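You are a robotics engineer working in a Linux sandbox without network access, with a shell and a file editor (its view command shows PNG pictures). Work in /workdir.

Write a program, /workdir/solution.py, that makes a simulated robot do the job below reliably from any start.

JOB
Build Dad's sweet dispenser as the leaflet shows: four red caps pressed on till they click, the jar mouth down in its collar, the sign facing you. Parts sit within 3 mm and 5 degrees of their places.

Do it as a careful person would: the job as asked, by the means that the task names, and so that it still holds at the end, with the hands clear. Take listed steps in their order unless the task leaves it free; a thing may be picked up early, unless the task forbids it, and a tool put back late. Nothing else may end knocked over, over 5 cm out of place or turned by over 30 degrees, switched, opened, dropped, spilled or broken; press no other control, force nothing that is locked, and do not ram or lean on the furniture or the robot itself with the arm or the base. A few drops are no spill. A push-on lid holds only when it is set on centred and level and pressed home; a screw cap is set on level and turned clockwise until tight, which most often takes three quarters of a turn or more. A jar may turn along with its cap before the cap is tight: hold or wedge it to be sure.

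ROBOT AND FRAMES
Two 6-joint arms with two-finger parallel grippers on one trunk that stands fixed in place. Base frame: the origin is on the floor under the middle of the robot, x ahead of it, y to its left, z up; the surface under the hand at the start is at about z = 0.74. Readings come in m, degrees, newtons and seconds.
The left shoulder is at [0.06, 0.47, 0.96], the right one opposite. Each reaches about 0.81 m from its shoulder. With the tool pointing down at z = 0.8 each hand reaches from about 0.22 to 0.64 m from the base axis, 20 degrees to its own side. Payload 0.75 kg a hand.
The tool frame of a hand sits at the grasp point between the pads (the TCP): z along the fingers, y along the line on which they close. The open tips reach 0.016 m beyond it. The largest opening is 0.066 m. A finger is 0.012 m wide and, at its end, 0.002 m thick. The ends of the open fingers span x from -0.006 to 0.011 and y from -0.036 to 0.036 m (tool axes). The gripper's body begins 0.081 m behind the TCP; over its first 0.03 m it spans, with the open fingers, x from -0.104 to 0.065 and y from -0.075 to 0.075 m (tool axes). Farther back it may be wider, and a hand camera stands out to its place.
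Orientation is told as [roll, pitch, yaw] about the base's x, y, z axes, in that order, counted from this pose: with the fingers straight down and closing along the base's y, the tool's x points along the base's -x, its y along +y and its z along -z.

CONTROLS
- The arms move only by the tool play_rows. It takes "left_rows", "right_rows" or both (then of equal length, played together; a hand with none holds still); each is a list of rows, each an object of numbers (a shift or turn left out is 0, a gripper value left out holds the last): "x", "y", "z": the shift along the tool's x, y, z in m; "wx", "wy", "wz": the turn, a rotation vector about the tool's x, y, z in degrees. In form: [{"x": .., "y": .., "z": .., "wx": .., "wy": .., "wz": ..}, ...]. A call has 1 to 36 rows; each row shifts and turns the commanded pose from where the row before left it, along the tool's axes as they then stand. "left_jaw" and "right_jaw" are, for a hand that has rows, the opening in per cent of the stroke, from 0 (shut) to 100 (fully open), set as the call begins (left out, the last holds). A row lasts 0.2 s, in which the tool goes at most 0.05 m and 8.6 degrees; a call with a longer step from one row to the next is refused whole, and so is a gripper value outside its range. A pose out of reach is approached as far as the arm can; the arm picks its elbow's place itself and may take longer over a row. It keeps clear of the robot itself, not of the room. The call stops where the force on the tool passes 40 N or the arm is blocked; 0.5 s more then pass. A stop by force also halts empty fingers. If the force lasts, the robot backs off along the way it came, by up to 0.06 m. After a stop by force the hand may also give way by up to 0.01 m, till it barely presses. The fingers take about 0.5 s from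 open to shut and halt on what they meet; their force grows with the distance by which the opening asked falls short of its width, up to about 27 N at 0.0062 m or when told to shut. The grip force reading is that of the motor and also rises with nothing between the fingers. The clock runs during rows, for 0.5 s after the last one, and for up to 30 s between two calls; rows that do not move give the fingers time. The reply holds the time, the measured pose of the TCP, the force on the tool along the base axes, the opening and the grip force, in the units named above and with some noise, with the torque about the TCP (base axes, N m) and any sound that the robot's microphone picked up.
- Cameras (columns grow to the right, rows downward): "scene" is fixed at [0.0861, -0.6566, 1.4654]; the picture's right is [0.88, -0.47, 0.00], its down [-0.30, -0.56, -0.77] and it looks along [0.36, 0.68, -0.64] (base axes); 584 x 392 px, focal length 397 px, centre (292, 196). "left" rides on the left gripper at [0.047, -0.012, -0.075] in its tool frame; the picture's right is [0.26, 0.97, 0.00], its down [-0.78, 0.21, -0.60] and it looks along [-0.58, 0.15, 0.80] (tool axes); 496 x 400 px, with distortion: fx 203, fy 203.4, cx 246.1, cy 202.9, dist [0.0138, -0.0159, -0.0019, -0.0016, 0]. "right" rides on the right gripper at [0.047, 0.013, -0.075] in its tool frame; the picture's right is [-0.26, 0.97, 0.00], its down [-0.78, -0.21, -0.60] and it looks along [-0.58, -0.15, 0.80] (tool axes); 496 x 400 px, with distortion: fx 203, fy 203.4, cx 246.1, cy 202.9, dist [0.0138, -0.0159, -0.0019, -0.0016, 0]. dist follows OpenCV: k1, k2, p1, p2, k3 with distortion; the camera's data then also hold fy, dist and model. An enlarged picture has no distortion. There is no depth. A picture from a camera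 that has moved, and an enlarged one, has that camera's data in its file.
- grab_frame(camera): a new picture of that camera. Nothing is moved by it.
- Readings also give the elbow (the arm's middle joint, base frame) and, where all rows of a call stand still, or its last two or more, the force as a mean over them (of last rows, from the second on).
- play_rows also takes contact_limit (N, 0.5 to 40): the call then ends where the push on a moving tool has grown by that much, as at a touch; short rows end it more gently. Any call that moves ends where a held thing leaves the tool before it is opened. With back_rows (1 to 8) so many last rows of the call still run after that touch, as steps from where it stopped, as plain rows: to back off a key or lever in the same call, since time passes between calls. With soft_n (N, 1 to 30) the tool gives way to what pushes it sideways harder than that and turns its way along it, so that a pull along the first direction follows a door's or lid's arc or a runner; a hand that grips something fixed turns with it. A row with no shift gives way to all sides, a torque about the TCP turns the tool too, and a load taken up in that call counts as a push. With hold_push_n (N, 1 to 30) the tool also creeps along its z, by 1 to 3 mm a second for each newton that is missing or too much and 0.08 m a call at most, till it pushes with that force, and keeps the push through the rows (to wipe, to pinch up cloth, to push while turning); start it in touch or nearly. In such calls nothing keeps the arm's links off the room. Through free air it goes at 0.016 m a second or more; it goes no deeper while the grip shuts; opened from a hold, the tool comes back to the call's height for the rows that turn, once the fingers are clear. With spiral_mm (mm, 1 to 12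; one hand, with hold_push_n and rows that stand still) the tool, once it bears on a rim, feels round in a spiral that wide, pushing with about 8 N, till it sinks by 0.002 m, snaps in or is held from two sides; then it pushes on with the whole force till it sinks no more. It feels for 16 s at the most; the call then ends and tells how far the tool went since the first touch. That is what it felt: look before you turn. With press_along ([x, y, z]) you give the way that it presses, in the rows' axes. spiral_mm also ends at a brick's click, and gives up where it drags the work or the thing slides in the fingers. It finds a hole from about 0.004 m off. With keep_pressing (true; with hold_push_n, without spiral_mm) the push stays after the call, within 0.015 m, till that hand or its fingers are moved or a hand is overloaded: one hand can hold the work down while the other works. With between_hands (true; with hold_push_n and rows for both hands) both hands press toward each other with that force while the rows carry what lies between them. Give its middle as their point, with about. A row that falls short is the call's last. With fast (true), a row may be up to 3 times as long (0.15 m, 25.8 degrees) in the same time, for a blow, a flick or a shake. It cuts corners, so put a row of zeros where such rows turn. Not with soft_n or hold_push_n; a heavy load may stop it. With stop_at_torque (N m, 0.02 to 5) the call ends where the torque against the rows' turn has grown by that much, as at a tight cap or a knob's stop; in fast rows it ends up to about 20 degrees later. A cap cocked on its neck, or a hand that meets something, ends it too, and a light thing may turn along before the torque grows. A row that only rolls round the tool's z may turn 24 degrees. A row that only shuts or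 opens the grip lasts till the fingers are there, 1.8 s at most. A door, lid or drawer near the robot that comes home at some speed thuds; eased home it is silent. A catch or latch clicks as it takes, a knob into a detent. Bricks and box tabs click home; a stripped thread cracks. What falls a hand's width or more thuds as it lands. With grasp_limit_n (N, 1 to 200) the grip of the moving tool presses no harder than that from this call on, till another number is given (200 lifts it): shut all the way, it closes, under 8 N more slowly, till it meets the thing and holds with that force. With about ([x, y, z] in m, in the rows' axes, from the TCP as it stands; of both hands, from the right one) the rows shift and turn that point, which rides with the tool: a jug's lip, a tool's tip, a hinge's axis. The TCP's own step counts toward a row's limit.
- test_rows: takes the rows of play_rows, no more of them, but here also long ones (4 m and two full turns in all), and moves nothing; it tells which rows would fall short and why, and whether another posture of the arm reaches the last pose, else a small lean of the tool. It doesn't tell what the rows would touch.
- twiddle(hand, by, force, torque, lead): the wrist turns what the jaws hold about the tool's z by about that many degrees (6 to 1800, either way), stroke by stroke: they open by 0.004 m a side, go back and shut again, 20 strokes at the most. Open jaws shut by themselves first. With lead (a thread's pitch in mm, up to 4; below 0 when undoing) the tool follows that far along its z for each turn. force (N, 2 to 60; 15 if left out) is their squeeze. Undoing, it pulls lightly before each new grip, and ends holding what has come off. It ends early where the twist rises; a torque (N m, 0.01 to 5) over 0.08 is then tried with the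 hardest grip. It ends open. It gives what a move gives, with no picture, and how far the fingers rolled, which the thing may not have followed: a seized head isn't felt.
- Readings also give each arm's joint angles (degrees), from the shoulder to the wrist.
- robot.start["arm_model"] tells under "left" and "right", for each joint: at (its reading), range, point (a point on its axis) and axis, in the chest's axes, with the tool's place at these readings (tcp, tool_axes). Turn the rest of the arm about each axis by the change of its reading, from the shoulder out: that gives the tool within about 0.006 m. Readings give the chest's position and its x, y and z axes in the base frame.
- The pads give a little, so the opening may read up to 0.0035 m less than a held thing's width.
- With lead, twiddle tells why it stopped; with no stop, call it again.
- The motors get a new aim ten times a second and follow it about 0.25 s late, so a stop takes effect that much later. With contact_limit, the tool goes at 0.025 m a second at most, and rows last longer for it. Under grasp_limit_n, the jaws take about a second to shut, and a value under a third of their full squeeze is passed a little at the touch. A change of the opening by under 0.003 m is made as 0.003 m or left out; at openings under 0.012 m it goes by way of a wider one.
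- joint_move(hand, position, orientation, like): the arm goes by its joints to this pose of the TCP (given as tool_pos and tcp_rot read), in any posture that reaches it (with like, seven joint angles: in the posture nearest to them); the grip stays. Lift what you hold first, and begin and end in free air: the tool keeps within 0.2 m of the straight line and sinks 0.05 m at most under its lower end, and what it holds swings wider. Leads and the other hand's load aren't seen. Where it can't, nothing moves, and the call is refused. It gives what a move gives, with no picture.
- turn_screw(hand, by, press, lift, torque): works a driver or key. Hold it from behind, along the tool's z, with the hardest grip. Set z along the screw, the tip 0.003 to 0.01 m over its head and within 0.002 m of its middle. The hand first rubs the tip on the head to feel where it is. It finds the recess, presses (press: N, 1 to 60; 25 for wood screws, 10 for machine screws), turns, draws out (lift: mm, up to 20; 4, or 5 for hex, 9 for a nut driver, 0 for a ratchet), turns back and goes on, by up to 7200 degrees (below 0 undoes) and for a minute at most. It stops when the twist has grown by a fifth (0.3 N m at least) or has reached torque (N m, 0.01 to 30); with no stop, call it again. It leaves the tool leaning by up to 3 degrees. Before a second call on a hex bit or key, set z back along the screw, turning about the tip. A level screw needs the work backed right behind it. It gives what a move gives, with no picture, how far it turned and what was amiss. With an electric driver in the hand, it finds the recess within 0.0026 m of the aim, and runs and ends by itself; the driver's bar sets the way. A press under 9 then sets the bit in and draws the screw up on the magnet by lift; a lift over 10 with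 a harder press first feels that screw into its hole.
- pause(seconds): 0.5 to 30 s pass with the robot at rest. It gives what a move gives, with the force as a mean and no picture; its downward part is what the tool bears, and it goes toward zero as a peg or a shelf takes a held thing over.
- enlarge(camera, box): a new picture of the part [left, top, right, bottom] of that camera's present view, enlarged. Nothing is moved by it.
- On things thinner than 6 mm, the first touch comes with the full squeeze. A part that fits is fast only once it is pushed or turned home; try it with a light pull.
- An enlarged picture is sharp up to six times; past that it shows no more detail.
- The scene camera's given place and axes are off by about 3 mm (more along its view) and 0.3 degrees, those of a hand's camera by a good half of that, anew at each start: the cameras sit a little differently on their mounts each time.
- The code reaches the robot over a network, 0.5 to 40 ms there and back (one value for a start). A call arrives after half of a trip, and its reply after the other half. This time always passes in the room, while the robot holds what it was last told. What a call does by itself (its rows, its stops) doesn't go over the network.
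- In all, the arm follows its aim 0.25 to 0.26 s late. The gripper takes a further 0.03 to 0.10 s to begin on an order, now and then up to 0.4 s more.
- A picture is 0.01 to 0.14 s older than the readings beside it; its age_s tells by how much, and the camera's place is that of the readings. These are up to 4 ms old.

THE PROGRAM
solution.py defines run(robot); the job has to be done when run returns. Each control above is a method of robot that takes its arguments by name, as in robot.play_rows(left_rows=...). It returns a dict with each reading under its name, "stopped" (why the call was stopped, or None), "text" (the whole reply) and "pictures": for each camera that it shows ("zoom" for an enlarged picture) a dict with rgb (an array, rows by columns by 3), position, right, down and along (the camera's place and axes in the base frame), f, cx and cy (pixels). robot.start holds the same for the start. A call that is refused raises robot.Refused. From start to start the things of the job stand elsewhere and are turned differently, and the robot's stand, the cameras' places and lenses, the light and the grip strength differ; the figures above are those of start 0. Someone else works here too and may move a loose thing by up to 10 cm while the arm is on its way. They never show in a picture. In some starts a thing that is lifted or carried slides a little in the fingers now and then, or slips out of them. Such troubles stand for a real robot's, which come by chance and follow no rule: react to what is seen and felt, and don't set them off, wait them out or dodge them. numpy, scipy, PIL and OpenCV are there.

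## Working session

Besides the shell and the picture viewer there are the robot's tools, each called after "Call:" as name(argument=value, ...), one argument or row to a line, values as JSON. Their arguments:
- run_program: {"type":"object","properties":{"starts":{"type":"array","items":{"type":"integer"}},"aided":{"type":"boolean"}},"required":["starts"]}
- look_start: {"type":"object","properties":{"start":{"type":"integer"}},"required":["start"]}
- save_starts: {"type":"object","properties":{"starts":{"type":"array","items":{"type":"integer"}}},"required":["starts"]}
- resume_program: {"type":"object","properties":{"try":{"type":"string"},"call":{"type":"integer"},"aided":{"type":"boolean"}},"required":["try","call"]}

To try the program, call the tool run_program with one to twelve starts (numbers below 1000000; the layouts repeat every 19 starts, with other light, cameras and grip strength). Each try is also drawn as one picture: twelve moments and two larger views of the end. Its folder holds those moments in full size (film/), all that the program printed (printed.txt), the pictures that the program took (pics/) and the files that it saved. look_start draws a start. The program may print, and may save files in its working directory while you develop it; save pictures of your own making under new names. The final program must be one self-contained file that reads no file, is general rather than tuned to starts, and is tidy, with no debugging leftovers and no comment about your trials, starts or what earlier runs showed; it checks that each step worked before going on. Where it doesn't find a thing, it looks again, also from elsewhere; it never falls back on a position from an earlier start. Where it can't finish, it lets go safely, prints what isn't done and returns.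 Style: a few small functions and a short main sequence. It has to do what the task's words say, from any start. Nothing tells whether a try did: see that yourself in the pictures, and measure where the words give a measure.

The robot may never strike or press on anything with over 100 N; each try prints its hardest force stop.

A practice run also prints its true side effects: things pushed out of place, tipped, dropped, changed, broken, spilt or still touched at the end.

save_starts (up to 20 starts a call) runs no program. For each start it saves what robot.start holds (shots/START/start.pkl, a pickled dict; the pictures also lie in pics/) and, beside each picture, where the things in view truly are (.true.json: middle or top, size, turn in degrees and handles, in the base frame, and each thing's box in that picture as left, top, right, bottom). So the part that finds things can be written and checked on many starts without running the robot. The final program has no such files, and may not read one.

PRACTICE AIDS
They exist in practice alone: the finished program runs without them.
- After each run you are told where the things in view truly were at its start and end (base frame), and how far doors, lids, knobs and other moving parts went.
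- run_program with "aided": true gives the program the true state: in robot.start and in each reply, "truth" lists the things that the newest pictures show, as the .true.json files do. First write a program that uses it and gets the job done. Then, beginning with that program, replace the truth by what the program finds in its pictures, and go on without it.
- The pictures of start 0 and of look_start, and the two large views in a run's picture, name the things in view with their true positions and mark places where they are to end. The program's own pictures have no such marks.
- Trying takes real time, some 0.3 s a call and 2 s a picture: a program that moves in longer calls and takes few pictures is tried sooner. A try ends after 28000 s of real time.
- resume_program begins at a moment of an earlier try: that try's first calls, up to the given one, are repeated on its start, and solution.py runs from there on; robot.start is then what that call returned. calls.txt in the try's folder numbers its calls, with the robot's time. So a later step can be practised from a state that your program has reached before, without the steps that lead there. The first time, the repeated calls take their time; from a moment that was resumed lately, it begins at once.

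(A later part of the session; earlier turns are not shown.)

```bash
cd /workdir && cat src/p1_geo.py src/p2_kit.py src/p3_arm.py
```

```text
"""Builds the sweet dispenser of the leaflet with two arms and their hand cameras.

Lengths are in mm and angles in degrees; a pose is a 4 x 4 matrix. Every part has an edge model
that is found and tracked in the pictures. The oak base also serves to calibrate the arms.
"""
import itertools
import re

import cv2
import numpy as np
from scipy.optimize import least_squares
from scipy.spatial import ConvexHull
from scipy.spatial.transform import Rotation

# ------------------------------------------------------------------------------------ poses


def pose(shift=(0, 0, 0), turn=(0, 0, 0)):
    """A pose from a shift and a rotation vector."""
    T = np.eye(4)
    T[:3, :3] = cv2.Rodrigues(np.radians(np.array(turn, float)))[0]
    T[:3, 3] = shift
    return T


def flat(x, y, z, yaw=0.0):
    return pose((x, y, z), (0, 0, yaw))


def inv(T):
    out = np.eye(4)
    out[:3, :3] = T[:3, :3].T
    out[:3, 3] = -T[:3, :3].T @ T[:3, 3]
    return out


def apply(T, points):
    return np.asarray(points, float) @ T[:3, :3].T + T[:3, 3]


def six(T):
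    """The shift and the rotation vector of a pose."""
    return np.r_[T[:3, 3], Rotation.from_matrix(T[:3, :3]).as_rotvec(degrees=True)]


def from_six(values):
    return pose(values[:3], values[3:])


def raised(T, height):
    return pose((0, 0, height)) @ T


def between(A, B, share):
    return A @ from_six(share * six(inv(A) @ B))


def yaw_of(T):
    return np.degrees(np.arctan2(T[1, 0] - T[0, 1], T[0, 0] + T[1, 1]))


def angle(a, b):
    return np.degrees(np.arccos(np.clip(unit(a) @ unit(b), -1, 1)))


def wrap(degrees, period=360.0):
    return (degrees + period / 2) % period - period / 2


def norm(v):
    return np.linalg.norm(v, axis=-1)


def unit(v):
    return np.asarray(v, float) / (norm(v) + 1e-12)


def span(reach, step):
    """Even steps from -reach to reach."""
    count = int(round(reach / step))
    return np.arange(-count, count + 1) * step


X, Y, Z = np.eye(3)

# ------------------------------------------------------------------------------------ shapes


def box(x, y, z):
    """Corners of a box; each side is a (low, high) pair or a half width."""
    return np.array(list(itertools.product(*[(-s, s) if np.isscalar(s) else s for s in (x, y, z)])), float)


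def lathe(profile, at=(0, 0, 0), axis=2, sides=32):
    """Corners of a turned solid with a profile of (radius, height) pairs."""
    a = np.arange(sides) * 2 * np.pi / sides
    rings = [np.c_[r * np.cos(a), r * np.sin(a), np.full(sides, h)] for r, h in profile]
    return np.roll(np.vstack(rings), axis - 2, axis=1) + at


def rod(radius, low, high, at=(0, 0, 0), axis=2, sides=32):
    return lathe([(radius, low), (radius, high)], at, axis, sides)


def rounded(half_x, half_y, radius, z):
    """A ring of corners: a rectangle with round corners at height z."""
    a = np.radians((np.arange(4)[:, None] * 90 + np.linspace(0, 90, 6)).ravel())
    sx, sy = np.repeat([1, -1, -1, 1], 6), np.repeat([1, 1, -1, -1], 6)
    return np.c_[sx * (half_x - radius) + radius * np.cos(a), sy * (half_y - radius) + radius * np.sin(a), np.full(24, z)]


class Solid:
    """A convex solid: its face planes, and its edges with the normals beside them."""

    def __init__(self, corners):
        hull = ConvexHull(corners)
        self.corners, self.planes = corners, np.unique(hull.equations.round(5), axis=0)
        edges = {}
        for face, (ids, others) in enumerate(zip(hull.simplices, hull.neighbors)):
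            for k, other in enumerate(others):
                n1, n2 = hull.equations[face, :3], hull.equations[other, :3]
                if n1 @ n2 < 0.9999:
                    edges[tuple(sorted(np.delete(ids, k)))] = (n1, n2)
        self.edges = [(corners[i], corners[j], *edges[i, j]) for i, j in sorted(edges)]

    def distance(self, points):
        """Signed distance, nearly; below 0 inside."""
        return (self.planes[:, :3] @ points.T + self.planes[:, 3:]).max(0)

    def crossing(self, eye, rays, grow):
        """Where rays enter and leave the solid, as parts of their length."""
        slope = self.planes[:, :3] @ rays.T
        slope[np.abs(slope) < 1e-9] = 1e-9
        t = (grow - self.planes[:, :3] @ eye - self.planes[:, 3])[:, None] / slope
        return np.where(slope < 0, t, -np.inf).max(0), np.where(slope > 0, t, np.inf).min(0)


class Shape:
    """Convex solids with convex cuts, and points along all edges that a camera may see."""

    def __init__(self, adds, cuts=(), step=2.53):
        self.adds, self.cuts = [Solid(c) for c in adds], [Solid(c) for c in cuts]
        self.corners = np.vstack(adds)
        self.middle = (self.corners.min(0) + self.corners.max(0)) / 2
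        self.radius = norm(self.corners - self.middle).max()
        rows = []
        for solid in self.adds + self.cuts:
            for a, b, n1, n2 in solid.edges:
                smooth, length = n1 @ n2 > 0.88, norm(b - a)
                count = 0 if smooth and solid in self.cuts else int(length / step) + 1
                rows += [np.r_[a + (k + 0.5) / count * (b - a), (b - a) / length, n1, n2, smooth, length / count]
                         for k in range(count)]
        rows = np.array(rows)
        across = np.cross(rows[:, 3:6], rows[:, 6:9])
        filled = sum(self.holds(rows[:, :3] + 0.15 * (np.cos(a) * rows[:, 6:9] + np.sin(a) * across)).astype(int)
                     for a in (np.arange(16) + 0.5) * np.pi / 8)
        rows = rows[(filled > 0) & (filled < 16) & ((filled != 8) | (rows[:, 12] > 0))]
        self.points, self.along, self.n1, self.n2 = rows[:, 0:3], rows[:, 3:6], rows[:, 6:9], rows[:, 9:12]
        self.smooth, self.length = rows[:, 12] > 0, rows[:, 13]
        self.walls = [np.array([p for p in cut.planes if self.backs(cut, p)]) for cut in self.cuts]

    def backs(self, cut, plane):
        """Whether there is material behind this face of a cut."""
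        face = cut.corners[np.abs(cut.corners @ plane[:3] + plane[3]) < 0.01]
        return self.holds((0.9 * face + 0.1 * face.mean(0)) + 0.3 * plane[:3]).any()

    def holds(self, points):
        inside = np.any([s.distance(points) < 0 for s in self.adds], axis=0)
        for cut in self.cuts:
            inside &= cut.distance(points) > 0
        return inside

    def distance(self, points):
        """Signed distance, nearly; below 0 inside."""
        distance = np.min([s.distance(points) for s in self.adds], axis=0)
        for walls in self.walls:
            distance = np.maximum(distance, -(walls[:, :3] @ points.T + walls[:, 3:]).max(0))
        return distance

    def hides(self, eye, points, grow=-0.1):
        """Which of the points lie behind this shape as seen from the eye (all in its frame)."""
        rays = points - eye
        cuts = [c.crossing(eye, rays, 0.1) for c in self.cuts]
        hidden = np.zeros(len(points), bool)
        for solid in self.adds:
            enter, leave = solid.crossing(eye, rays, grow)
            enter, leave = np.maximum(enter, 0), np.minimum(leave, 0.999)
            for t in [enter] + [out for _, out in cuts]:
                solid_here = (t >= enter) & (t < leave)
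                for a, b in cuts:
                    solid_here &= (t < a) | (t >= b)
                hidden |= solid_here
        return hidden

    def outline(self, eye, most=10000):
        """Indices of the edge points that show from the eye, thinned out evenly."""
        rays = self.points - eye
        rim = (rays * self.n1).sum(1) * (rays * self.n2).sum(1) < 0
        ids = np.flatnonzero(~self.smooth | rim)
        ids = ids[::len(ids) // most + 1]
        return ids[~self.hides(eye, self.points[ids])]


class Node:
    """Something that has a pose, in the room or riding on a parent."""

    def __init__(self, local=None, parent=None):
        self.local, self.parent = local, parent

    @property
    def pose(self):
        return self.local if self.parent is None else self.parent.pose @ self.local

    def put(self, T, parent=None):
        self.local, self.parent = T if parent is None else inv(parent.pose) @ T, parent

    def chain(self):
        return [self] + ([] if self.parent is None else self.parent.chain())

# ------------------------------------------------------------------------------------ the kit
# Each part's frame is that of the finished dispenser: x to the right, y to the back, z up.

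TABLE, TRAY_FLOOR, BASE_THICK, RACK_DEPTH = 740.0, 6.0, 30.0, 12.0
BOTH = (-1, 1)
OAK, PINE, BIRCH, GLASS = (0.33, -0.3, 0.28), (0.22, -0.31, 0.26), (0.1, -0.17, 0.2), (-0.2, 0.03, 0.2)
TEAL, RED, GREY = (-0.65, 0.08, 0.4), (0.95, -0.06, 0.45), (0.03, 0.03, 0.19)


class Kind:
    """What is known of one sort of part.

    tint, patches: its colour, and points of its body that show it.
    grips: (point, closing axis, width) for the pads.
    twins: turns about z that leave it the same.
    depth: how far it goes into its seat.
    """

    def __init__(self, shape, tint, patches, grips=(), twins=(0,), depth=0.0, clear=False):
        self.shape, self.tint, self.patches = shape, tint, np.array(patches, float)
        self.grips, self.twins, self.depth, self.clear = grips, twins, depth, clear

    def colour(self, logs):
        """How well pixels, given as logarithms, have this kind's tint: (red - green, blue - green, tolerance)."""
        if self.tint is None:
            return np.ones(logs.shape[:-1], np.float32)
        off = np.hypot(logs[..., 0] - logs[..., 1] - self.tint[0], logs[..., 2] - logs[..., 1] - self.tint[1])
        return np.exp(-(off / self.tint[2]) ** 4)


class Thing(Node):
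    """A part, the base or a tray. A part has a seat, given from the base."""

    def __init__(self, name, kind, seat=None):
        super().__init__()
        self.name, self.kind, self.shape, self.seat = name, kind, kind.shape, seat
        self.grips_tried = []

    @property
    def corners(self):
        return apply(self.pose, self.shape.corners)

    @property
    def middle(self):
        return apply(self.pose, self.shape.middle)


class Seat(Node):
    """Where a part goes, on the base or a tray: how deep it goes in there, and the kind of thing that takes it.

    A sheet that is well into deep grooves is left to glide down the rest of them.
    """

    def __init__(self, local, parent, depth, host):
        super().__init__(local, parent)
        self.depth, self.host, self.glide = depth, host, 28.0 if depth > 50 else 0.0

    @property
    def handover(self):
        """The pose at which the hand lets go."""
        return raised(self.pose, self.glide)


def peg(radius, tip, low, high, x, y):
    return lathe([(radius, low), (radius, high - 2.3), (tip, high)], (x, y, 0), sides=16)


def grips_round(height, width):
    return [((0, 0, height), pose(turn=Z * yaw)[:3, 0], width) for yaw in range(0, 180, 15)]


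def sheet(half_width, height, tint, twins, depth, clear=False):
    return Kind(Shape([box(half_width, 2, (0, height))]), tint, box(half_width - 8, 0.1, (22, height - 8)),
                [((x, 0, height - 13), Y, 4) for x in (0, -11, 11)], twins, depth, clear)


def tray(fittings, slots):
    rim = [box(150, (s * 141, s * 145), (0, 14)) for s in BOTH] + [box((s * 146, s * 150), 145, (0, 14)) for s in BOTH]
    patches = [(x, y, TRAY_FLOOR) for x in span(130, 65) for y in span(125, 62)]
    return Kind(Shape([box(150, 145, (0, TRAY_FLOOR))] + rim + fittings, slots, step=4.1), BIRCH, patches)


ANY_TURN = tuple(range(0, 360, 15))
BASE = Kind(Shape([box(100, 85, (-28, 0))] + [peg(3.7, 2.9, 0, 9.5, 0, y) for y in (5, 45)],
                  [box((s * 34 - 9.5, s * 34 + 9.5), (-17.5, 67.5), (-12, 0)) for s in BOTH]
                  + [rod(23.8, -5, 0, (0, -51, 0)), box((40.5, 91.5), (-64.5, -59.5), (-10, 0))]),
            OAK, box(75, 65, (0, 0)), [((0, y, -4), X, 49) for y in (15, 0, 30)] + [((0, 5, 9.5), a, 7.4) for _, a, _ in grips_round(0, 0)])
CHUTE = Kind(Shape([np.array([(x, y, z) for x in (-24, 24) for y, z in ((-42, 0), (42, 0), (42, 37.8), (-42, 12))])]),
             TEAL, box(15, 32, (8, 10)), [((0, 8, 12), X, 48)], depth=9.5)
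BOARD = Kind(Shape([box(8.9, 41.9, (0, 112))] + [peg(3, 1.9, 112, 132.5, 0, 20 * s) for s in BOTH],
                   [box((3.7, 8.9), (s * 31.65, s * 36.75), (52, 112)) for s in BOTH] + [box(8.9, 5.7, (81, 112))]),
             PINE, box(3, 25, (30, 95)), [((0, 0, 72), X, 17.8)], depth=12)
DRUM = Kind(Shape([rod(23, -23.8, 23.8, axis=0), rod(4.9, -46, 48, axis=0, sides=16),
                   lathe([(14, 48), (16, 50), (16, 59), (14, 61)], axis=0)]),
            RED, box((52, 57), 5, 5), [((x, 0, 0), Y, 46) for x in (4, -4, 12)], depth=49)
PANE = sheet(29.5, 59.5, None, (0, 180), 60, clear=True)
PANEL = sheet(29.5, 59.5, TEAL, (0, 180), 60)
SIGN = sheet(25, 46, GREY, (0,), 10)
PLATE = Kind(Shape([box(46, 42, (0, 11.9)), rod(28.5, 11.9, 26)],
                   [rod(24.4, 11.9, 26), rod(18, 0, 11.9)] + [rod(3.85, 0, 11.9, (34 * a, 20 * b, 0), sides=16) for a in BOTH for b in BOTH]),
             PINE, box(38, 34, (11, 11)), grips_round(20, 57), (0, 180), 20.5)
CAP = Kind(Shape([lathe([(8, 0), (8, 12), (7.8, 12.9), (7.2, 13.7), (5.7, 14.8), (2.7, 15.8), (0, 16)], sides=24)]),
           RED, box(3, 3, (5, 11)), grips_round(10.5, 16), ANY_TURN, 8.6)
JAR = Kind(Shape([np.vstack([rounded(25.1, 25.1, 9.1, 95), rounded(27, 27, 11, 92.4), rounded(27, 27, 11, 28.7), rod(22.6, 16.2, 16.2)]),
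                  rod(22.6, 0, 16.2)]),
           GLASS, box(14, 14, (40, 80)), [((0, 0, 74), a, 54) for a in (X, Y)], (0, 90, 180, 270), 14, clear=True)
DISH = Kind(Shape([lathe([(20.8, 0), (27, 17)])], [lathe([(20, 1.4), (26.6, 17)])]),
            GREY, box(12, 12, (5, 12)), grips_round(14.5, 54), ANY_TURN, 5)
WOODWORK_TRAY = tray([box((-121, -10), (16.5, 123.5), (6, 17.5))] + [box((x - 4.8, x + 4.8), (-89, -63), (6, 38)) for x in (11, 80)],
                     [box((x - 9.5, x + 9.5), (27.5, 112.5), (10, 17.5)) for x in (-100, -30)]
                     + [box((x - 4.8, x + 4.8), (-81.7, -70.3), (28, 38)) for x in (11, 80)])
FITTINGS_TRAY = tray([box(135, (93, 117), (6, 22))],
                     [box((x - half, x + half), (102.4, 107.6), (10, 22)) for x, half in ((-92, 26), (0, 30.5), (92, 30.5))])
SHEETS = (PANEL, SIGN, PANE)
WOODWORK, FITTINGS = (BOARD, DRUM, CHUTE, DISH), SHEETS + (PLATE, CAP, JAR)
HOSTS = {DRUM: BOARD, PANE: BOARD, PANEL: BOARD, PLATE: BOARD, CAP: BOARD, JAR: PLATE}
RACK_SLOTS = {BOARD: [(-100, 70, 10), (-30, 70, 10)], DRUM: [(45.5, -76, 33)],
              PANE: [(92, 105, 10), (0, 105, 10)], PANEL: [(0, 105, 10), (92, 105, 10)], SIGN: [(-92, 105, 10)]}


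def leaflet_parts():
    """The parts in the order of the leaflet's steps."""
    caps = [Thing("cap %d" % (k + 1), CAP, flat(x, y, 111.9)) for k, (x, y) in enumerate(((-34, 45), (-34, 5), (34, 45), (34, 5)))]
    return [Thing("chute", CHUTE, flat(0, 25, 0)), Thing("right side board", BOARD, flat(34, 25, -12, 180)),
            Thing("left side board", BOARD, flat(-34, 25, -12)), Thing("drum", DRUM, flat(0, 25, 73.9)),
            Thing("acrylic pane", PANE, flat(0, -9.2, 40)), Thing("back panel", PANEL, flat(0, 59.2, 40)),
            Thing("top plate", PLATE, flat(0, 25, 100)), *caps, Thing("jar", JAR, flat(0, 25, 111.9)),
            Thing("dish", DISH, flat(0, -51, -5)), Thing("sign", SIGN, flat(66, -62, -10))]

# ------------------------------------------------------------------------------------ arms

LINKS = [((0, 0, 0), Z), ((0, 0, 0), Y), ((60, 0, 300), Y), ((0, 0, 0), Z), ((0, 0, 300), Y), ((0, 0, 0), Z)]
UPPER_ARM, FOREARM, HAND = np.hypot(60, 300), 300.0, 199.7
JOINT_LOW, JOINT_HIGH = np.array([-150, -60, 33, -150, 15, -170]), np.array([150, 80, 160, 150, 121, 170])
SLACK = np.array([0.28, 0.7, 0.4, 0, 0, 0.2])
STIFFNESS = np.array([43, 265, 227, 28, 40, 20]) * 1000 * np.pi / 180
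DOWN = pose(turn=(0, 180, 0))
FULL_GAP, FINEST = 66.0, 5.0
PAD, TIP = np.array([3.0, 0, 11]), np.array([3.0, 0, 16])


class Stuck(Exception):
    """A step that cannot be done as planned; it may name a thing that has to be looked for."""

    def __init__(self, why, thing=None):
        super().__init__(why)
        self.thing = thing


def frames(joints):
    """Poses of the six joints and of the tool, from the shoulder."""
    T, out = np.eye(4), []
    for (shift, axis), turn in zip(LINKS, joints):
        T = T @ pose(shift, axis * turn)
        out.append(T)
    return out + [T @ pose((0, 0, HAND))]


def joints_for(T):
    """Joint angles for a tool pose given from the shoulder; out of reach the arm comes out straight."""
    wrist = T[:3, 3] - HAND * T[:3, 2]
    d = np.clip(norm(wrist), 50, UPPER_ARM + FOREARM - 1e-6)
    waist, crook = np.degrees(np.arctan2(wrist[1], wrist[0])), np.degrees(np.arctan2(60, 300))
    upper = angle(wrist, Z) - np.degrees(np.arccos((UPPER_ARM**2 + d**2 - FOREARM**2) / (2 * UPPER_ARM * d)))
    bend = np.degrees(np.arccos((d**2 - UPPER_ARM**2 - FOREARM**2) / (2 * UPPER_ARM * FOREARM)))
    R = (pose(turn=Z * waist) @ pose(turn=Y * (upper + bend)))[:3, :3].T @ T[:3, :3]
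    hand = np.degrees([np.arctan2(R[1, 2], R[0, 2]), np.arccos(np.clip(R[2, 2], -1, 1)), np.arctan2(R[2, 1], -R[2, 0])])
    return np.r_[waist, upper - crook, bend + crook, hand]


def joint_room(joints):
    """How far the joints are from the nearest limit; the elbow's limit is the stretched arm."""
    return min((joints - JOINT_LOW).min(), (JOINT_HIGH - joints).min())


def finger_corners(side):
    """One finger with its pad at y = 0."""
    rings = [box((-1.5, 8.4), (0, 1.5), (16, 16)), box((-22, 21), (5.5, 22.5), (-40, -40)),
             box(27, (6, 27), (-57, -50)), box(18, (6, 27), (-75, -75))]
    return np.vstack(rings) * [1, side, 1]


FINGERS = {side: Shape([finger_corners(side)], step=6) for side in (-1, 1)}
PALM = Shape([box(28, 75, (-102, -76)), box((28, 66), 30, (-102, -70)), box((-125, -28), 24, (-142, -95)),
              box(36, 45, (-215, -102))], step=14)
LOWER_ARM = Shape([box(36, 40, (0, 325))], step=25)
TRUNK = Shape([box((0, 138), 400, (700, 995))], step=25)


def camera_pose(picture):
    T = np.eye(4)
    T[:3, :3] = Rotation.from_matrix(np.c_[picture["right"], picture["down"], picture["along"]]).as_matrix()
    T[:3, 3] = 1000 * np.asarray(picture["position"])
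    return T


def rows_through(T, poses):
    """Rows from a pose through further ones, as finely as the robot takes them, and the pose at which they end."""
    rows = []
    for end in poses:
        step = six(inv(T) @ end)
        step = np.r_[step[:3].round(1), step[3:].round(2)]
        rows.append(dict(zip(("x", "y", "z", "wx", "wy", "wz"), (step / np.repeat([1000, 1], 3)).round(4).tolist())))
        T = T @ from_six(step)
    return rows, T


def in_steps(start, end, pace):
    """Joint vectors from after start to end, with the tool going at most pace mm from one to the next."""
    count, excess = 0, 2
    while excess > 1:
        count = int(count * excess) + 1
        path = [start + (end - start) * k / count for k in range(count + 1)]
        poses = [frames(q)[-1] for q in path]
        steps = np.array([six(inv(A) @ B) for A, B in zip(poses, poses[1:])])
        excess = max(norm(steps[:, :3]).max() / pace, norm(steps[:, 3:]).max() / min(8.2, pace / 2.5))
    return path[1:]


class Arm(Node):
    """One arm. Its pose is where the tool truly is: the readings, put right by the errors found so far.

    The errors are offsets of the joints, of the camera's mount and of the shoulder, six values each.
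    A joint trails its command by its droop, and by its slack to the side from which it came.
    """

    ERROR_SPREAD = np.array([1.5, 1.5, 1.5, 5, 5, 5, 2, 2, 2, 0.2, 0.2, 0.2, 6, 6, 6, 0.3, 0.3, 0.3])

    def __init__(self, robot, name):
        super().__init__()
        self.robot, self.name, self.side = robot, name, 1 if name == "left" else -1
        self.shoulder = pose((60, 470 * self.side, 960))
        self.errors, self.other, self.spare = np.zeros(18), None, np.eye(4)
        self.watching, self.creeping, self.sounds = False, False, []
        self.load, self.grip, self.hold = None, None, Node(pose(PAD), self)
        self.read(robot.start)
        self.command, self.goal = self.told_joints, self.told_joints
        self.droop, self.slack, self.heading = np.zeros(6), SLACK, np.zeros(6)
        self.lens = robot.start["pictures"][name]
        self.mount = inv(self.told) @ camera_pose(self.lens)

    def read(self, reply):
        T = pose(1000 * np.array(reply[self.name + "_tool_pos"]))
        T[:3, :3] = Rotation.from_euler("xyz", reply[self.name + "_tcp_rot"], degrees=True).as_matrix()
        self.reply, self.gap = reply, 1000 * reply[self.name + "_finger_gap"]
        self.set_told(T @ DOWN)

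    def set_told(self, told):
        self.told, self.told_joints = told, joints_for(inv(self.shoulder) @ told)
        self.joints = self.told_joints + self.errors[:6]
        self.root = self.shoulder @ from_six(self.errors[12:])
        self.local = self.tool_at(self.joints)

    @property
    def eye(self):
        """The camera's pose in the tool's frame."""
        return from_six(self.errors[6:12]) @ self.mount

    def camera_for(self, told_joints, errors):
        tool = self.shoulder @ from_six(errors[12:]) @ frames(told_joints + errors[:6])[-1]
        return tool @ from_six(errors[6:12]) @ self.mount

    def tool_at(self, joints):
        return self.root @ frames(joints)[-1]

    def solve(self, T):
        return joints_for(inv(self.root) @ T)

    def room(self, T):
        return joint_room(self.solve(T) - self.errors[:6])

    def fingers(self, T, gap):
        return [(FINGERS[side], T @ pose((0, side * gap / 2, 0))) for side in (-1, 1)]

    def body(self, joints, gap):
        """Shapes and poses of the fingers, the palm and the forearm."""
        links = frames(joints)
        T = self.root @ links[-1]
        return self.fingers(T, gap) + [(PALM, T), (LOWER_ARM, self.root @ links[3])]

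    @property
    def clicked(self):
        """Whether the part last picked has clicked home, and has not popped off again."""
        return bool(self.sounds) and self.sounds[-1] != "pop"

    @property
    def carried(self):
        """The load's pose in the tool's frame."""
        return self.hold.local @ self.load.local

    @property
    def bound_for(self):
        """The pose at which the last command would leave the tool if nothing held it back."""
        return self.tool_at(self.goal + self.errors[:6])

    def jacobian(self, point):
        """How a point on the tool shifts, and the tool turns, for each degree of each joint."""
        links = [self.root @ T for T in frames(self.joints)]
        axes = [(T[:3, :3] @ axis, T[:3, 3]) for T, (_, axis) in zip(links, LINKS)]
        return np.array([np.r_[np.radians(np.cross(axis, point - at)), axis] for axis, at in axes]).T

    def play(self, commands, **options):
        """Send the arm through these commanded joint angles, one set a row."""
        self.watching = self.creeping = False
        for first in range(0, len(commands), 36):
            rows, end = rows_through(frames(self.command)[-1] @ self.spare, [frames(q)[-1] for q in commands[first:first + 36]])
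            try:
                self.read(self.robot.play_rows(**{self.name + "_rows": rows}, **options))
            except self.robot.Refused as refusal:
                self.goal = self.told_joints
                raise Stuck("a move of the %s arm was refused: %s" % (self.name, refusal))
            self.command, self.spare = commands[first:first + 36][-1], inv(frames(commands[first:first + 36][-1])[-1]) @ end
            self.sounds += re.findall(r"\b(snap|click|pop)\b", self.reply["text"])
            if self.reply["stopped"]:
                self.command, self.goal, self.heading = self.told_joints, self.told_joints, np.zeros(6)
                raise Stuck("the %s arm was stopped: %s" % (self.name, self.reply["stopped"]))

    def commands_for(self, path, pace):
        """Commands that take the arm through a list of joint vectors, at most pace mm a row."""
        commands, self.heading = [self.command], np.zeros(6)
        for end in (q - self.errors[:6] for q in path):
            moves = np.abs(end - self.goal) > 0.03
            self.heading = np.where(moves, np.sign(end - self.goal), self.heading)
            lead = np.where(moves, self.droop + self.slack * self.heading, commands[-1] - self.goal)
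            commands += in_steps(self.command, self.goal + lead, 40) if len(commands) == 1 else []
            commands += in_steps(commands[-1], end + lead, pace)
            self.goal = end
        return commands[1:]

    def follow(self, path, pace, free=True):
        """Go through a list of joint vectors and come to rest. In free air, learn from where the arm ends."""
        far, commands = np.abs(path[-1] - self.joints).max() > 4, self.commands_for(path, pace)
        self.play(commands + commands[-1:] * (4 if pace > 20 else 2))
        if free:
            self.learn(far)

    def learn(self, far=False):
        """Learn how the joints trail, and count further moves from where the arm has got to. For free air only."""
        lag = self.command - self.told_joints - self.droop
        surprise = lag - np.where(self.heading != 0, self.slack * self.heading, np.clip(lag, -self.slack, self.slack))
        slack = np.clip(self.slack + (not far) * 0.3 * surprise * self.heading, 0.6 * SLACK, 1.8 * SLACK)
        droop = self.droop + surprise * (1 if far else np.where(SLACK > 0, 0.3, 0.5))
        self.slack, self.droop = slack, np.clip(droop, -3, 3)
        self.command = self.command - (droop - self.droop)
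        self.goal = np.where(SLACK > 0, self.told_joints, self.command - self.droop)

    def slide(self, T, pace=15.0, free=True):
        """Go straight to a tool pose."""
        start = self.bound_for
        step = six(inv(start) @ T)
        count = int(max(norm(step[:3]) / 15, norm(step[3:]) / 6)) + 1
        self.follow([self.solve(between(start, T, (k + 1) / count)) for k in range(count)], pace, free)

    def creep(self, point, step, sweeps, level):
        """Shift a point on the tool a little and turn the tool (six values), sweeping it about by one (x, y) a row.

        The wrist and the sinking shoulder do this, as the other joints stick when they turn back; those join in
        only to keep the tool level.
        """
        J, start, move = self.jacobian(point), self.command.copy(), np.zeros(6)
        if not self.creeping:
            start[:3] -= (0.6 * self.slack * np.where(np.arange(6) == 1, 2 * np.minimum(self.heading, 0), self.heading))[:3]
        ways, joints = (range(6), range(6)) if level else ([0, 1, 2, 5], [1, 3, 4, 5])
        move[joints] = np.linalg.solve(J[np.ix_(ways, joints)], step[ways])
        path = np.linspace(start, start + move, len(sweeps))
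        path[:, 3:] += sweeps @ np.linalg.inv(J[[0, 1, 5], 3:])[:, :2].T
        self.play(list(path) + [start + move] * 2)
        self.goal, self.creeping = np.where(SLACK > 0, self.told_joints, self.command - self.droop), True

    def press(self, T, point, force):
        """Aim at a tool pose, and so far beyond it that a point which is held back pushes with this force."""
        self.follow([self.solve(T) + force @ np.degrees(self.jacobian(point)[:3]) / STIFFNESS], 4, False)

    def relax(self):
        """Stop pressing on whatever holds the arm back."""
        self.play(in_steps(self.command, self.told_joints + self.droop, 15) + [self.told_joints + self.droop] * 2)
        self.goal, self.heading = self.told_joints, np.zeros(6)

    def jaw(self, gap):
        self.play([self.command] * 3, **{self.name + "_jaw": float(np.clip(100 * gap / FULL_GAP, 0, 100))})

    def picture(self, points=None, margin=1.15):
        """An enlarged picture of the hand's camera that holds these points, with at most FINEST pixels a mm."""
        size, centre = np.array(self.lens["rgb"].shape[1::-1], float), np.array([self.lens["cx"], self.lens["cy"]])
        low, high = np.zeros(2), size
        if points is not None:
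            P = apply(inv(self.pose @ self.eye), points)
            pixels = np.clip(self.lens["f"] * P[:, :2] / np.maximum(P[:, 2:], 10) + centre, 0, size)
            least = max(1 / 6, self.lens["f"] / (FINEST * max(P[:, 2].min(), 10)))
            half = size / 2 * min(max((margin * np.ptp(pixels, axis=0) / size).max(), least), 1)
            middle = np.clip((pixels.min(0) + pixels.max(0)) / 2, half, size - half)
            low, high = middle - half, middle + half
        data = self.robot.enlarge(camera=self.name, box=np.r_[low, high].round(1).tolist())["pictures"]["zoom"]
        self.set_told(camera_pose(data) @ inv(self.mount))
        return View(data, self)
```

```bash
cd /workdir && cat src/p4_see.py src/p6_grip.py
```

```text
# ------------------------------------------------------------------------------------ pictures

HEADINGS, TRUST = 12, 20


class View(Node):
    """A picture without distortion from a hand's camera; its pose is the camera's."""

    def __init__(self, data, arm):
        super().__init__(arm.pose @ arm.eye)
        self.rgb, self.f, self.centre = data["rgb"], data["f"], np.array([data["cx"], data["cy"]]) - 0.5
        self.size, self.told_joints = np.array(self.rgb.shape[1::-1]), arm.told_joints
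        self.fingers = [(shape, inv(self.pose) @ T) for shape, T in arm.fingers(arm.pose, arm.gap)]
        self.other_arm = [(shape, inv(self.pose) @ T) for shape, T in arm.other.body(arm.other.joints, arm.other.gap)]
        self.logs = np.log(cv2.GaussianBlur(self.rgb.astype(np.float32), (0, 0), 1.5) + 6)
        self.tone = cv2.GaussianBlur(np.sqrt(self.rgb.astype(np.float32)) * 16, (0, 0), 0.8)

    def project(self, points):
        """Pixels of points that are given in the camera's frame."""
        return self.f * points[..., :2] / np.maximum(points[..., 2:], 1.0) + self.centre

    def inside(self, pixels, margin=3):
        return ((pixels > margin) & (pixels < self.size - 1 - margin)).all(-1)

    def normals(self, points, along):
        """Unit normals of edges in the picture, and their pixels for each mm of length."""
        tangent = self.project(points + 0.1 * along) - self.project(points - 0.1 * along)
        size = norm(tangent) + 1e-9
        return tangent[:, ::-1] * [1, -1] / size[:, None], size / 0.2

    def shows(self, points, blockers):
        """Which points of the camera's frame are hidden neither by a finger nor by one of these things."""
        seen = self.inside(self.project(points)) & (points[:, 2] > 10)
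        covers = [(shape, T, 1.0) for shape, T in self.fingers] + [(shape, T, 2.5) for shape, T in self.other_arm]
        covers += [(t.shape, inv(self.pose) @ t.pose, -0.3 if t.seat is not None else -2.5) for t in blockers]
        for shape, T, grow in covers:
            middle = apply(T, shape.middle)
            near = seen & (norm(np.cross(points, middle)) < (shape.radius + 2) * norm(points))
            if near.any():
                seen[near] = ~shape.hides(inv(T)[:3, 3], apply(inv(T), points[near]), grow)
        return seen

    def edges_near(self, pixels, normals, reach):
        """Offsets and strengths of the colour steps across each pixel."""
        s = np.arange(-reach - 2, reach + 2.1, 1.0)
        profile = 0
        for t in (-2, -1, 0, 1, 2):
            at = ((pixels + t * normals[:, ::-1] * [1, -1])[:, None] + s[:, None] * normals[:, None]).astype(np.float32)
            profile = profile + cv2.remap(self.tone, at[..., 0], at[..., 1], cv2.INTER_LINEAR, None, cv2.BORDER_REPLICATE)
        step = norm(profile[:, 2:] - profile[:, :-2]) / 10
        left, mid, right = step[:, :-2], step[:, 1:-1], step[:, 2:]
        offsets = s[2:-2] + np.clip(0.5 * (right - left) / np.maximum(2 * mid - left - right, 1e-6), -1, 1)
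        return offsets, np.where((mid > left) & (mid >= right) & (mid > 1.5), mid, 0)

    def edge_maps(self, spread):
        """For each heading, how strong an edge of that heading lies within spread pixels."""
        gx, gy = cv2.Sobel(self.tone, -1, 1, 0) / 8, cv2.Sobel(self.tone, -1, 0, 1) / 8
        xx, yy, xy = [cv2.GaussianBlur(g.sum(2), (0, 0), 1.0) for g in (gx * gx, gy * gy, gx * gy)]
        power, heading = np.sqrt(np.hypot(xx - yy, 2 * xy)), np.arctan2(2 * xy, xx - yy) / 2
        power = np.maximum(power - 1, 0)
        disc = cv2.getStructuringElement(cv2.MORPH_ELLIPSE, (2 * int(spread) + 1,) * 2)
        maps = [cv2.dilate(power / (power + 3) * np.cos(heading - k * np.pi / HEADINGS) ** 16, disc) for k in range(HEADINGS)]
        return np.array([cv2.GaussianBlur(m, (0, 0), 0.3 + spread / 2) for m in maps])

    def tinted(self, thing):
        """How well the picture has a thing's colour where it stands."""
        pixels = self.project(apply(inv(self.pose) @ thing.pose, thing.kind.patches))
        u, v = pixels[self.inside(pixels)].round().astype(int).T
        return thing.kind.colour(self.logs[v, u]).sum() / max(len(u), 1)

    def finger_mask(self):
        mask = np.zeros(self.rgb.shape[:2], np.uint8)
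        for shape, T in self.fingers:
            points = apply(T, np.vstack([shape.points, shape.corners]))
            pixels = np.clip(self.project(points[points[:, 2] > 5]), -2e4, 2e4)
            cv2.fillConvexPoly(mask, cv2.convexHull(pixels.astype(np.int32)), 1)
        return mask > 0


class Edges:
    """The points on a thing's edges that a view shows."""

    def __init__(self, view, thing, others):
        self.view, self.thing = view, thing
        C = inv(view.pose) @ thing.pose
        ids = thing.shape.outline(inv(C)[:3, 3])
        blockers = [t for t in others if t is not thing and t.local is not None and not t.kind.clear]
        self.ids = ids[view.shows(apply(C, thing.shape.points[ids]), blockers)]

    def measure(self, blur):
        """Offsets to the nearest edges of the picture, their weights, and their gradients in the room."""
        view, shape = self.view, self.thing.shape
        C = inv(view.pose) @ self.thing.pose
        P = apply(C, shape.points[self.ids])
        normals, scale = view.normals(P, shape.along[self.ids] @ C[:3, :3].T)
        self.pixels = view.project(P)
        offsets, strength = view.edges_near(self.pixels, normals, int(2.2 * blur + 2))
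        merit = strength / (strength + 4) * np.exp(-offsets**2 / (2 * blur**2))
        best = (np.arange(len(P)), merit.argmax(1))
        self.share = np.minimum(shape.length[self.ids] * scale, 8) / 8
        self.support = np.clip(((strength * np.exp(-offsets**2 / 2.5)).max(1) - 1.3) / 2.2, 0, 1)
        gradient = np.c_[normals, -(normals * P[:, :2]).sum(1) / P[:, 2]] * view.f / P[:, 2:]
        return offsets[best], merit[best] * self.share, gradient @ view.pose[:3, :3].T


def agreement(edges):
    """The part of these model edges that the pictures bear out."""
    edges = [e for e in edges if len(e.ids) >= 5]
    for e in edges:
        e.measure(1.2)
    return float(sum((e.support * e.share).sum() for e in edges) / (sum(e.share.sum() for e in edges) + 1))


def fit(views, things, loose, others=(), blurs=(5, 4, 3, 2, 1.5, 1.2, 1.2)):
    """Move the loose nodes (node: six spreads) until the things' edges lie on those of the views.

    One thing in one view counts as TRUST measurements at most, as its errors go together. Gives the agreement.
    """
    nodes, moved = list(loose), np.zeros(6 * len(loose))
    stiffness = np.concatenate([1 / np.square(loose[n]) for n in nodes])
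    for stage, blur in enumerate(blurs):
        if stage % 3 == 0:
            edges = [Edges(v, t, list(others) or things) for v in views for t in things]
        H, g = np.diag(stiffness), -stiffness * moved
        for e in (e for e in edges if len(e.ids) >= 5):
            offsets, weights, gradient = e.measure(blur)
            points, J = apply(e.thing.pose, e.thing.shape.points[e.ids]), np.zeros((len(offsets), len(g)))
            for k, node in enumerate(nodes):
                sign, T = (node in e.thing.chain()) - (node is e.view), node.pose
                if sign:
                    lever = np.radians(np.cross(points - T[:3, 3], gradient))
                    J[:, 6 * k:6 * k + 6] = sign * np.c_[gradient @ T[:3, :3], lever @ T[:3, :3]]
            weights = weights / max(1.0, weights.sum() / TRUST) / max(1.0, blur / 1.5) ** 2
            H, g = H + J.T @ (J * weights[:, None]), g + J.T @ (weights * offsets)
        step = np.linalg.solve(H, g)
        moved += step
        for k, node in enumerate(nodes):
            node.local = node.local @ from_six(step[6 * k:6 * k + 6])
    return agreement(edges)


def rank_poses(view, thing, turns, shifts, spread, count):
    """The poses, each one of the turns moved by one of the shifts, that suit the picture best."""
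    maps, hidden, colour = view.edge_maps(spread), view.finger_mask(), thing.kind.colour(view.logs)
    shape, moves, found = thing.shape, (shifts @ view.pose[:3, :3]).astype(np.float32), []

    def mean_at(values, points, weights, moves):
        pixels = view.project(points.astype(np.float32)[None] + moves[:, None]) + 0.5
        u, v = [np.clip(pixels[..., k], 0, view.size[k] - 1).astype(int) for k in (0, 1)]
        seen = (view.inside(pixels) & ~hidden[v, u]) * weights
        return (values(v, u) * seen).sum(1) / np.maximum(seen.sum(1), 0.6 * weights.sum())

    for T in turns:
        C = inv(view.pose) @ T
        tinted = mean_at(lambda v, u: colour[v, u], apply(C, thing.kind.patches), np.ones(len(thing.kind.patches)), moves)
        kept = np.flatnonzero(tinted > 0.25)
        if len(kept):
            ids = shape.outline(inv(C)[:3, 3] - shifts[kept].mean(0) @ T[:3, :3], 160)
            P = apply(C, shape.points[ids])
            normals, scale = view.normals(P + moves[kept].mean(0), shape.along[ids] @ C[:3, :3].T)
            heading = np.round(np.arctan2(normals[:, 1], normals[:, 0]) * HEADINGS / np.pi).astype(int) % HEADINGS
            score = mean_at(lambda v, u: maps[heading, v, u], P, shape.length[ids] * scale, moves[kept]) * (0.4 + 0.6 * tinted[kept])
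            found += [(score[k], pose(shifts[kept[k]]) @ T) for k in np.argsort(-score)[:2]]
    return [T for _, T in sorted(found, key=lambda f: -f[0])[:count]]


def best_fit(view, thing, poses, spreads, others=()):
    """Fit a thing from each of these poses and leave it at the best; gives its agreement."""
    results = [(0.0, thing.local)]
    for T in poses:
        thing.put(T, thing.parent)
        results.append((fit([view], [thing], {thing: spreads}, others), thing.local))
    best, thing.local = max(results, key=lambda r: r[0])
    return best


def grid(reach, step):
    return np.array([(x, y, 0) for x in span(reach, step) for y in span(reach, step)], float)

# ------------------------------------------------------------------------------------ planning grips

HOVER = 20.0


class Grip:
    """A way to hold a part: the tool's pose in the part's frame, and the part's width between the pads."""

    def __init__(self, tool, width, rank):
        self.tool, self.width, self.rank = tool, width, rank


def all_grips(thing):
    """The grips on a thing that leave room for the palm; those that were tried before rank lower."""
    grips = []
    for rank, (point, axis, width) in enumerate(thing.kind.grips):
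        for closing, lean in itertools.product((np.array(axis), -np.array(axis)), range(-50, 51, 10)):
            T = pose(point)
            T[:3, :3] = np.c_[np.cross(closing, -Z), closing, -Z]
            tool = T @ pose(turn=Y * lean) @ pose(-PAD)
            room = clearance([(PALM, raised(tool, 1000))], [(thing.shape, pose(Z * 1000))], 15) / 15
            tried = sum(norm(six(inv(tool) @ other)) < 16 for other in thing.grips_tried)
            if room > 0.3:
                grips.append(Grip(tool, width, (len(thing.kind.grips) < 9) * 0.2 * rank + 4 * (1 - room) ** 2 + 2 * tried))
    return grips


def backed(T, distance):
    return T @ pose((0, 0, -distance))


def stand_off(thing, T, tool):
    """How far to draw back along the tool until the tips are well above a thing that stands at T."""
    return (apply(T, thing.shape.corners)[:, 2].max() + 22 - apply(tool, TIP)[2]) / max(-tool[2, 2], 0.6)


def strain(arm, tools, easy=62):
    """What these tool poses cost in lean and in stretch of the arm; infinite out of reach."""
    joints = [arm.solve(T) - arm.errors[:6] for T in tools]
    room, elbow = min(joint_room(q) for q in joints), min(q[2] for q in joints)
    if room < 3 or max(np.abs(q - joints[0]).max() for q in joints) > 60:
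        return np.inf
    return (angle(tools[0][:3, 2], -Z) / 30) ** 2 + (max(0, easy - elbow) / 14) ** 2 + (max(0, 12 - room) / 8) ** 2


class Station:
    """Equally good poses at which a part is taken or left, and what that costs an arm with some grip."""

    def __init__(self, bench, thing, poses, lift, slack, easy=62):
        self.thing, self.poses, self.lift, self.slack, self.easy = thing, poses, lift, slack, easy
        self.standing, self.strains, self.crowdings = bench.standing([thing]), {}, {}

    def gap(self, grip):
        return min(FULL_GAP, grip.width + self.slack)

    def tools(self, grip, T):
        tool = T @ grip.tool
        return [tool, raised(tool, self.lift), backed(tool, stand_off(self.thing, T, tool))]

    def options(self, arm, grip):
        """(strain, key, pose) for each pose, the easiest first."""
        options = []
        for T in self.poses:
            tool = T @ grip.tool
            key = (arm, (tool.round(2) + 0.0).tobytes())
            if key not in self.strains:
                self.strains[key] = strain(arm, self.tools(grip, T), self.easy) if tool[2, 2] < -0.55 else np.inf
            options.append((self.strains[key], key, T))
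        return sorted(options, key=lambda option: option[0])

    def crowding(self, arm, grip, T):
        tool, lifted, away = self.tools(grip, T)
        both, cost = self.standing + [(self.thing.shape, T)], 0.0
        for at, near in ((tool, both), (between(tool, away, 0.4), both), (away, both), (lifted, self.standing)):
            body = arm.body(arm.solve(at), FULL_GAP if at is away else self.gap(grip))
            for shapes, standing, wanted in ((body[:2], near, min(5, self.slack / 2 - 0.5)), (body[2:], self.standing, 15)):
                share = clearance(shapes, standing, wanted) / wanted
                if share < 0.3:
                    return np.inf
                cost = max(cost, 4 * (1 - share) ** 2)
        return cost

    def cost(self, arm, grip, limit):
        """The least cost under the limit, and the pose that has it."""
        best = (limit, None)
        for cost, key, T in self.options(arm, grip):
            if cost < best[0]:
                if key not in self.crowdings:
                    self.crowdings[key] = self.crowding(arm, grip, T)
                if cost + self.crowdings[key] < best[0]:
                    best = (cost + self.crowdings[key], T)
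        return best


class Move:
    """One pick and put: which arm, which grip, and the part's pose at the end, which may be that of a seat."""

    def __init__(self, cost, arm=None, grip=None, target=None):
        self.cost, self.arm, self.grip, self.target, self.seat = cost, arm, grip, target, None


def best_move(arms, source, station, grips, limit=np.inf):
    """The cheapest move from one station (none for a part in hand) to another that costs less than the limit."""
    options, best = [], Move(limit)
    for arm, grip in itertools.product(arms, grips):
        least = grip.rank + (source.options(arm, grip)[0][0] if source else 0)
        if least < limit:
            options.append((least + station.options(arm, grip)[0][0], arm, grip))
    for least, arm, grip in sorted(options, key=lambda option: option[0]):
        if least >= best.cost:
            break
        put, target = station.cost(arm, grip, best.cost - grip.rank)
        if target is not None:
            take, start = source.cost(arm, grip, best.cost - grip.rank - put) if source else (0, target)
            if start is not None:
                best = Move(take + put + grip.rank, arm, grip, target)
    return best


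def free_spots(bench, part):
    """Poses at which a part can be put down with room round it: well spread, and those between the arms first."""
    shape, standing, places, spots = part.shape, bench.standing([part]), [], []
    foot = shape.corners[shape.corners[:, 2] < shape.corners[:, 2].min() + 12] * [1, 1, 0]
    wide, front = np.vstack([foot + 5 * np.sign(foot), foot / 2]), max(t.corners[:, 0].min() for t in bench.trays)
    for offset, yaw in itertools.product(grid(378, 18), (0, 90, 180, 270)[:4 // len(part.kind.twins) or 1]):
        if -90 < offset[1] < 180:
            T = flat(*apply(bench.base.pose, offset)[:2], 0, yaw_of(bench.base.pose) + yaw)
            floors, under = bench.floor(apply(T, wide)), apply(flat(*offset, yaw), wide) - Z
            firm = BASE.shape.holds(under).all() if floors[0] == TABLE + BASE_THICK else apply(T, wide)[:, 0].min() > front
            if firm and np.ptp(floors) == 0:
                places.append(raised(T, floors[0] - shape.corners[:, 2].min()))
    for T in sorted(places, key=lambda T: max(norm(T[:2, 3] - arm.shoulder[:2, 3]) for arm in bench.arms)):
        apart = all(norm(six(inv(spot) @ T)) > 17 + len(spots) for spot in spots)
        if apart and len(spots) < 48 and clearance([(shape, raised(T, 7))], standing, 6.5) > 6:
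            spots.append(T)
    return spots


def plan_move(bench, part, regrip=False):
    """The next move of a part: to its seat, or else to a spot or a slot from which another grip takes it there."""
    holders, grips, seats = [arm for arm in bench.arms if arm.load is part], all_grips(part), bench.seats(part)
    arms, firsts = holders or bench.arms, [Grip(inv(arm.carried), arm.grip.width, 0) for arm in holders] or grips
    source = None if holders else Station(bench, part, [part.pose], 35, 16)
    places = Station(bench, part, [seat.handover for seat in seats], seats[0].depth - seats[0].glide + HOVER, 8, 85)
    best = best_move(arms, source, places, firsts)
    best.cost += 100 * (regrip and bool(holders))
    if best.cost > 12:
        tips = [apply(T, shape.corners)[:, 2].min() for arm in holders for shape, T in arm.fingers(inv(arm.carried), arm.gap)]
        drop = max([0] + [part.shape.corners[:, 2].min() + 3.5 - tip for tip in tips])
        seats += bench.slots(part)
        slots = [slot.pose for slot in bench.slots(part) if all(norm(t.pose[:3, 3] - slot.pose[:3, 3]) > 9 for t in bench.riding(slot.parent))]
        for spot in slots + ([] if part.kind in SHEETS else free_spots(bench, part)):
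            station = Station(bench, part, [spot], HOVER + RACK_DEPTH, 16)
            above = Station(bench, part, [raised(spot, drop)], HOVER, 16) if drop else station
            first = best_move(arms, source, above, firsts, best.cost - 4)
            second = best_move(bench.arms, station, places, grips, best.cost - 4 - first.cost) if first.arm else first
            if second.arm:
                best, best.cost = first, first.cost + second.cost + 4
    if best.arm is None:
        raise Stuck("no grip takes the %s to its place" % part.name)
    best.seat = next((seat for seat in seats if np.allclose(seat.handover, best.target)), None)
    return best


def base_goal(bench):
    """The base's pose at the front of the mat, square to the trays, and the middle of the gap between them."""
    left, right = [apply(tray.pose, (150 * side, -145, 0)) for tray, side in zip(bench.trays, (1, -1))]
    middle, play = (left + right) / 2, max(0, (left[1] - right[1]) / 2 - 113)
    yaw = np.mean([yaw_of(tray.pose) for tray in bench.trays])
    y = np.clip(15, middle[1] - play, middle[1] + play)
    return flat(max(365, middle[0] + 30), y, TABLE + BASE_THICK, yaw), middle[1]
```

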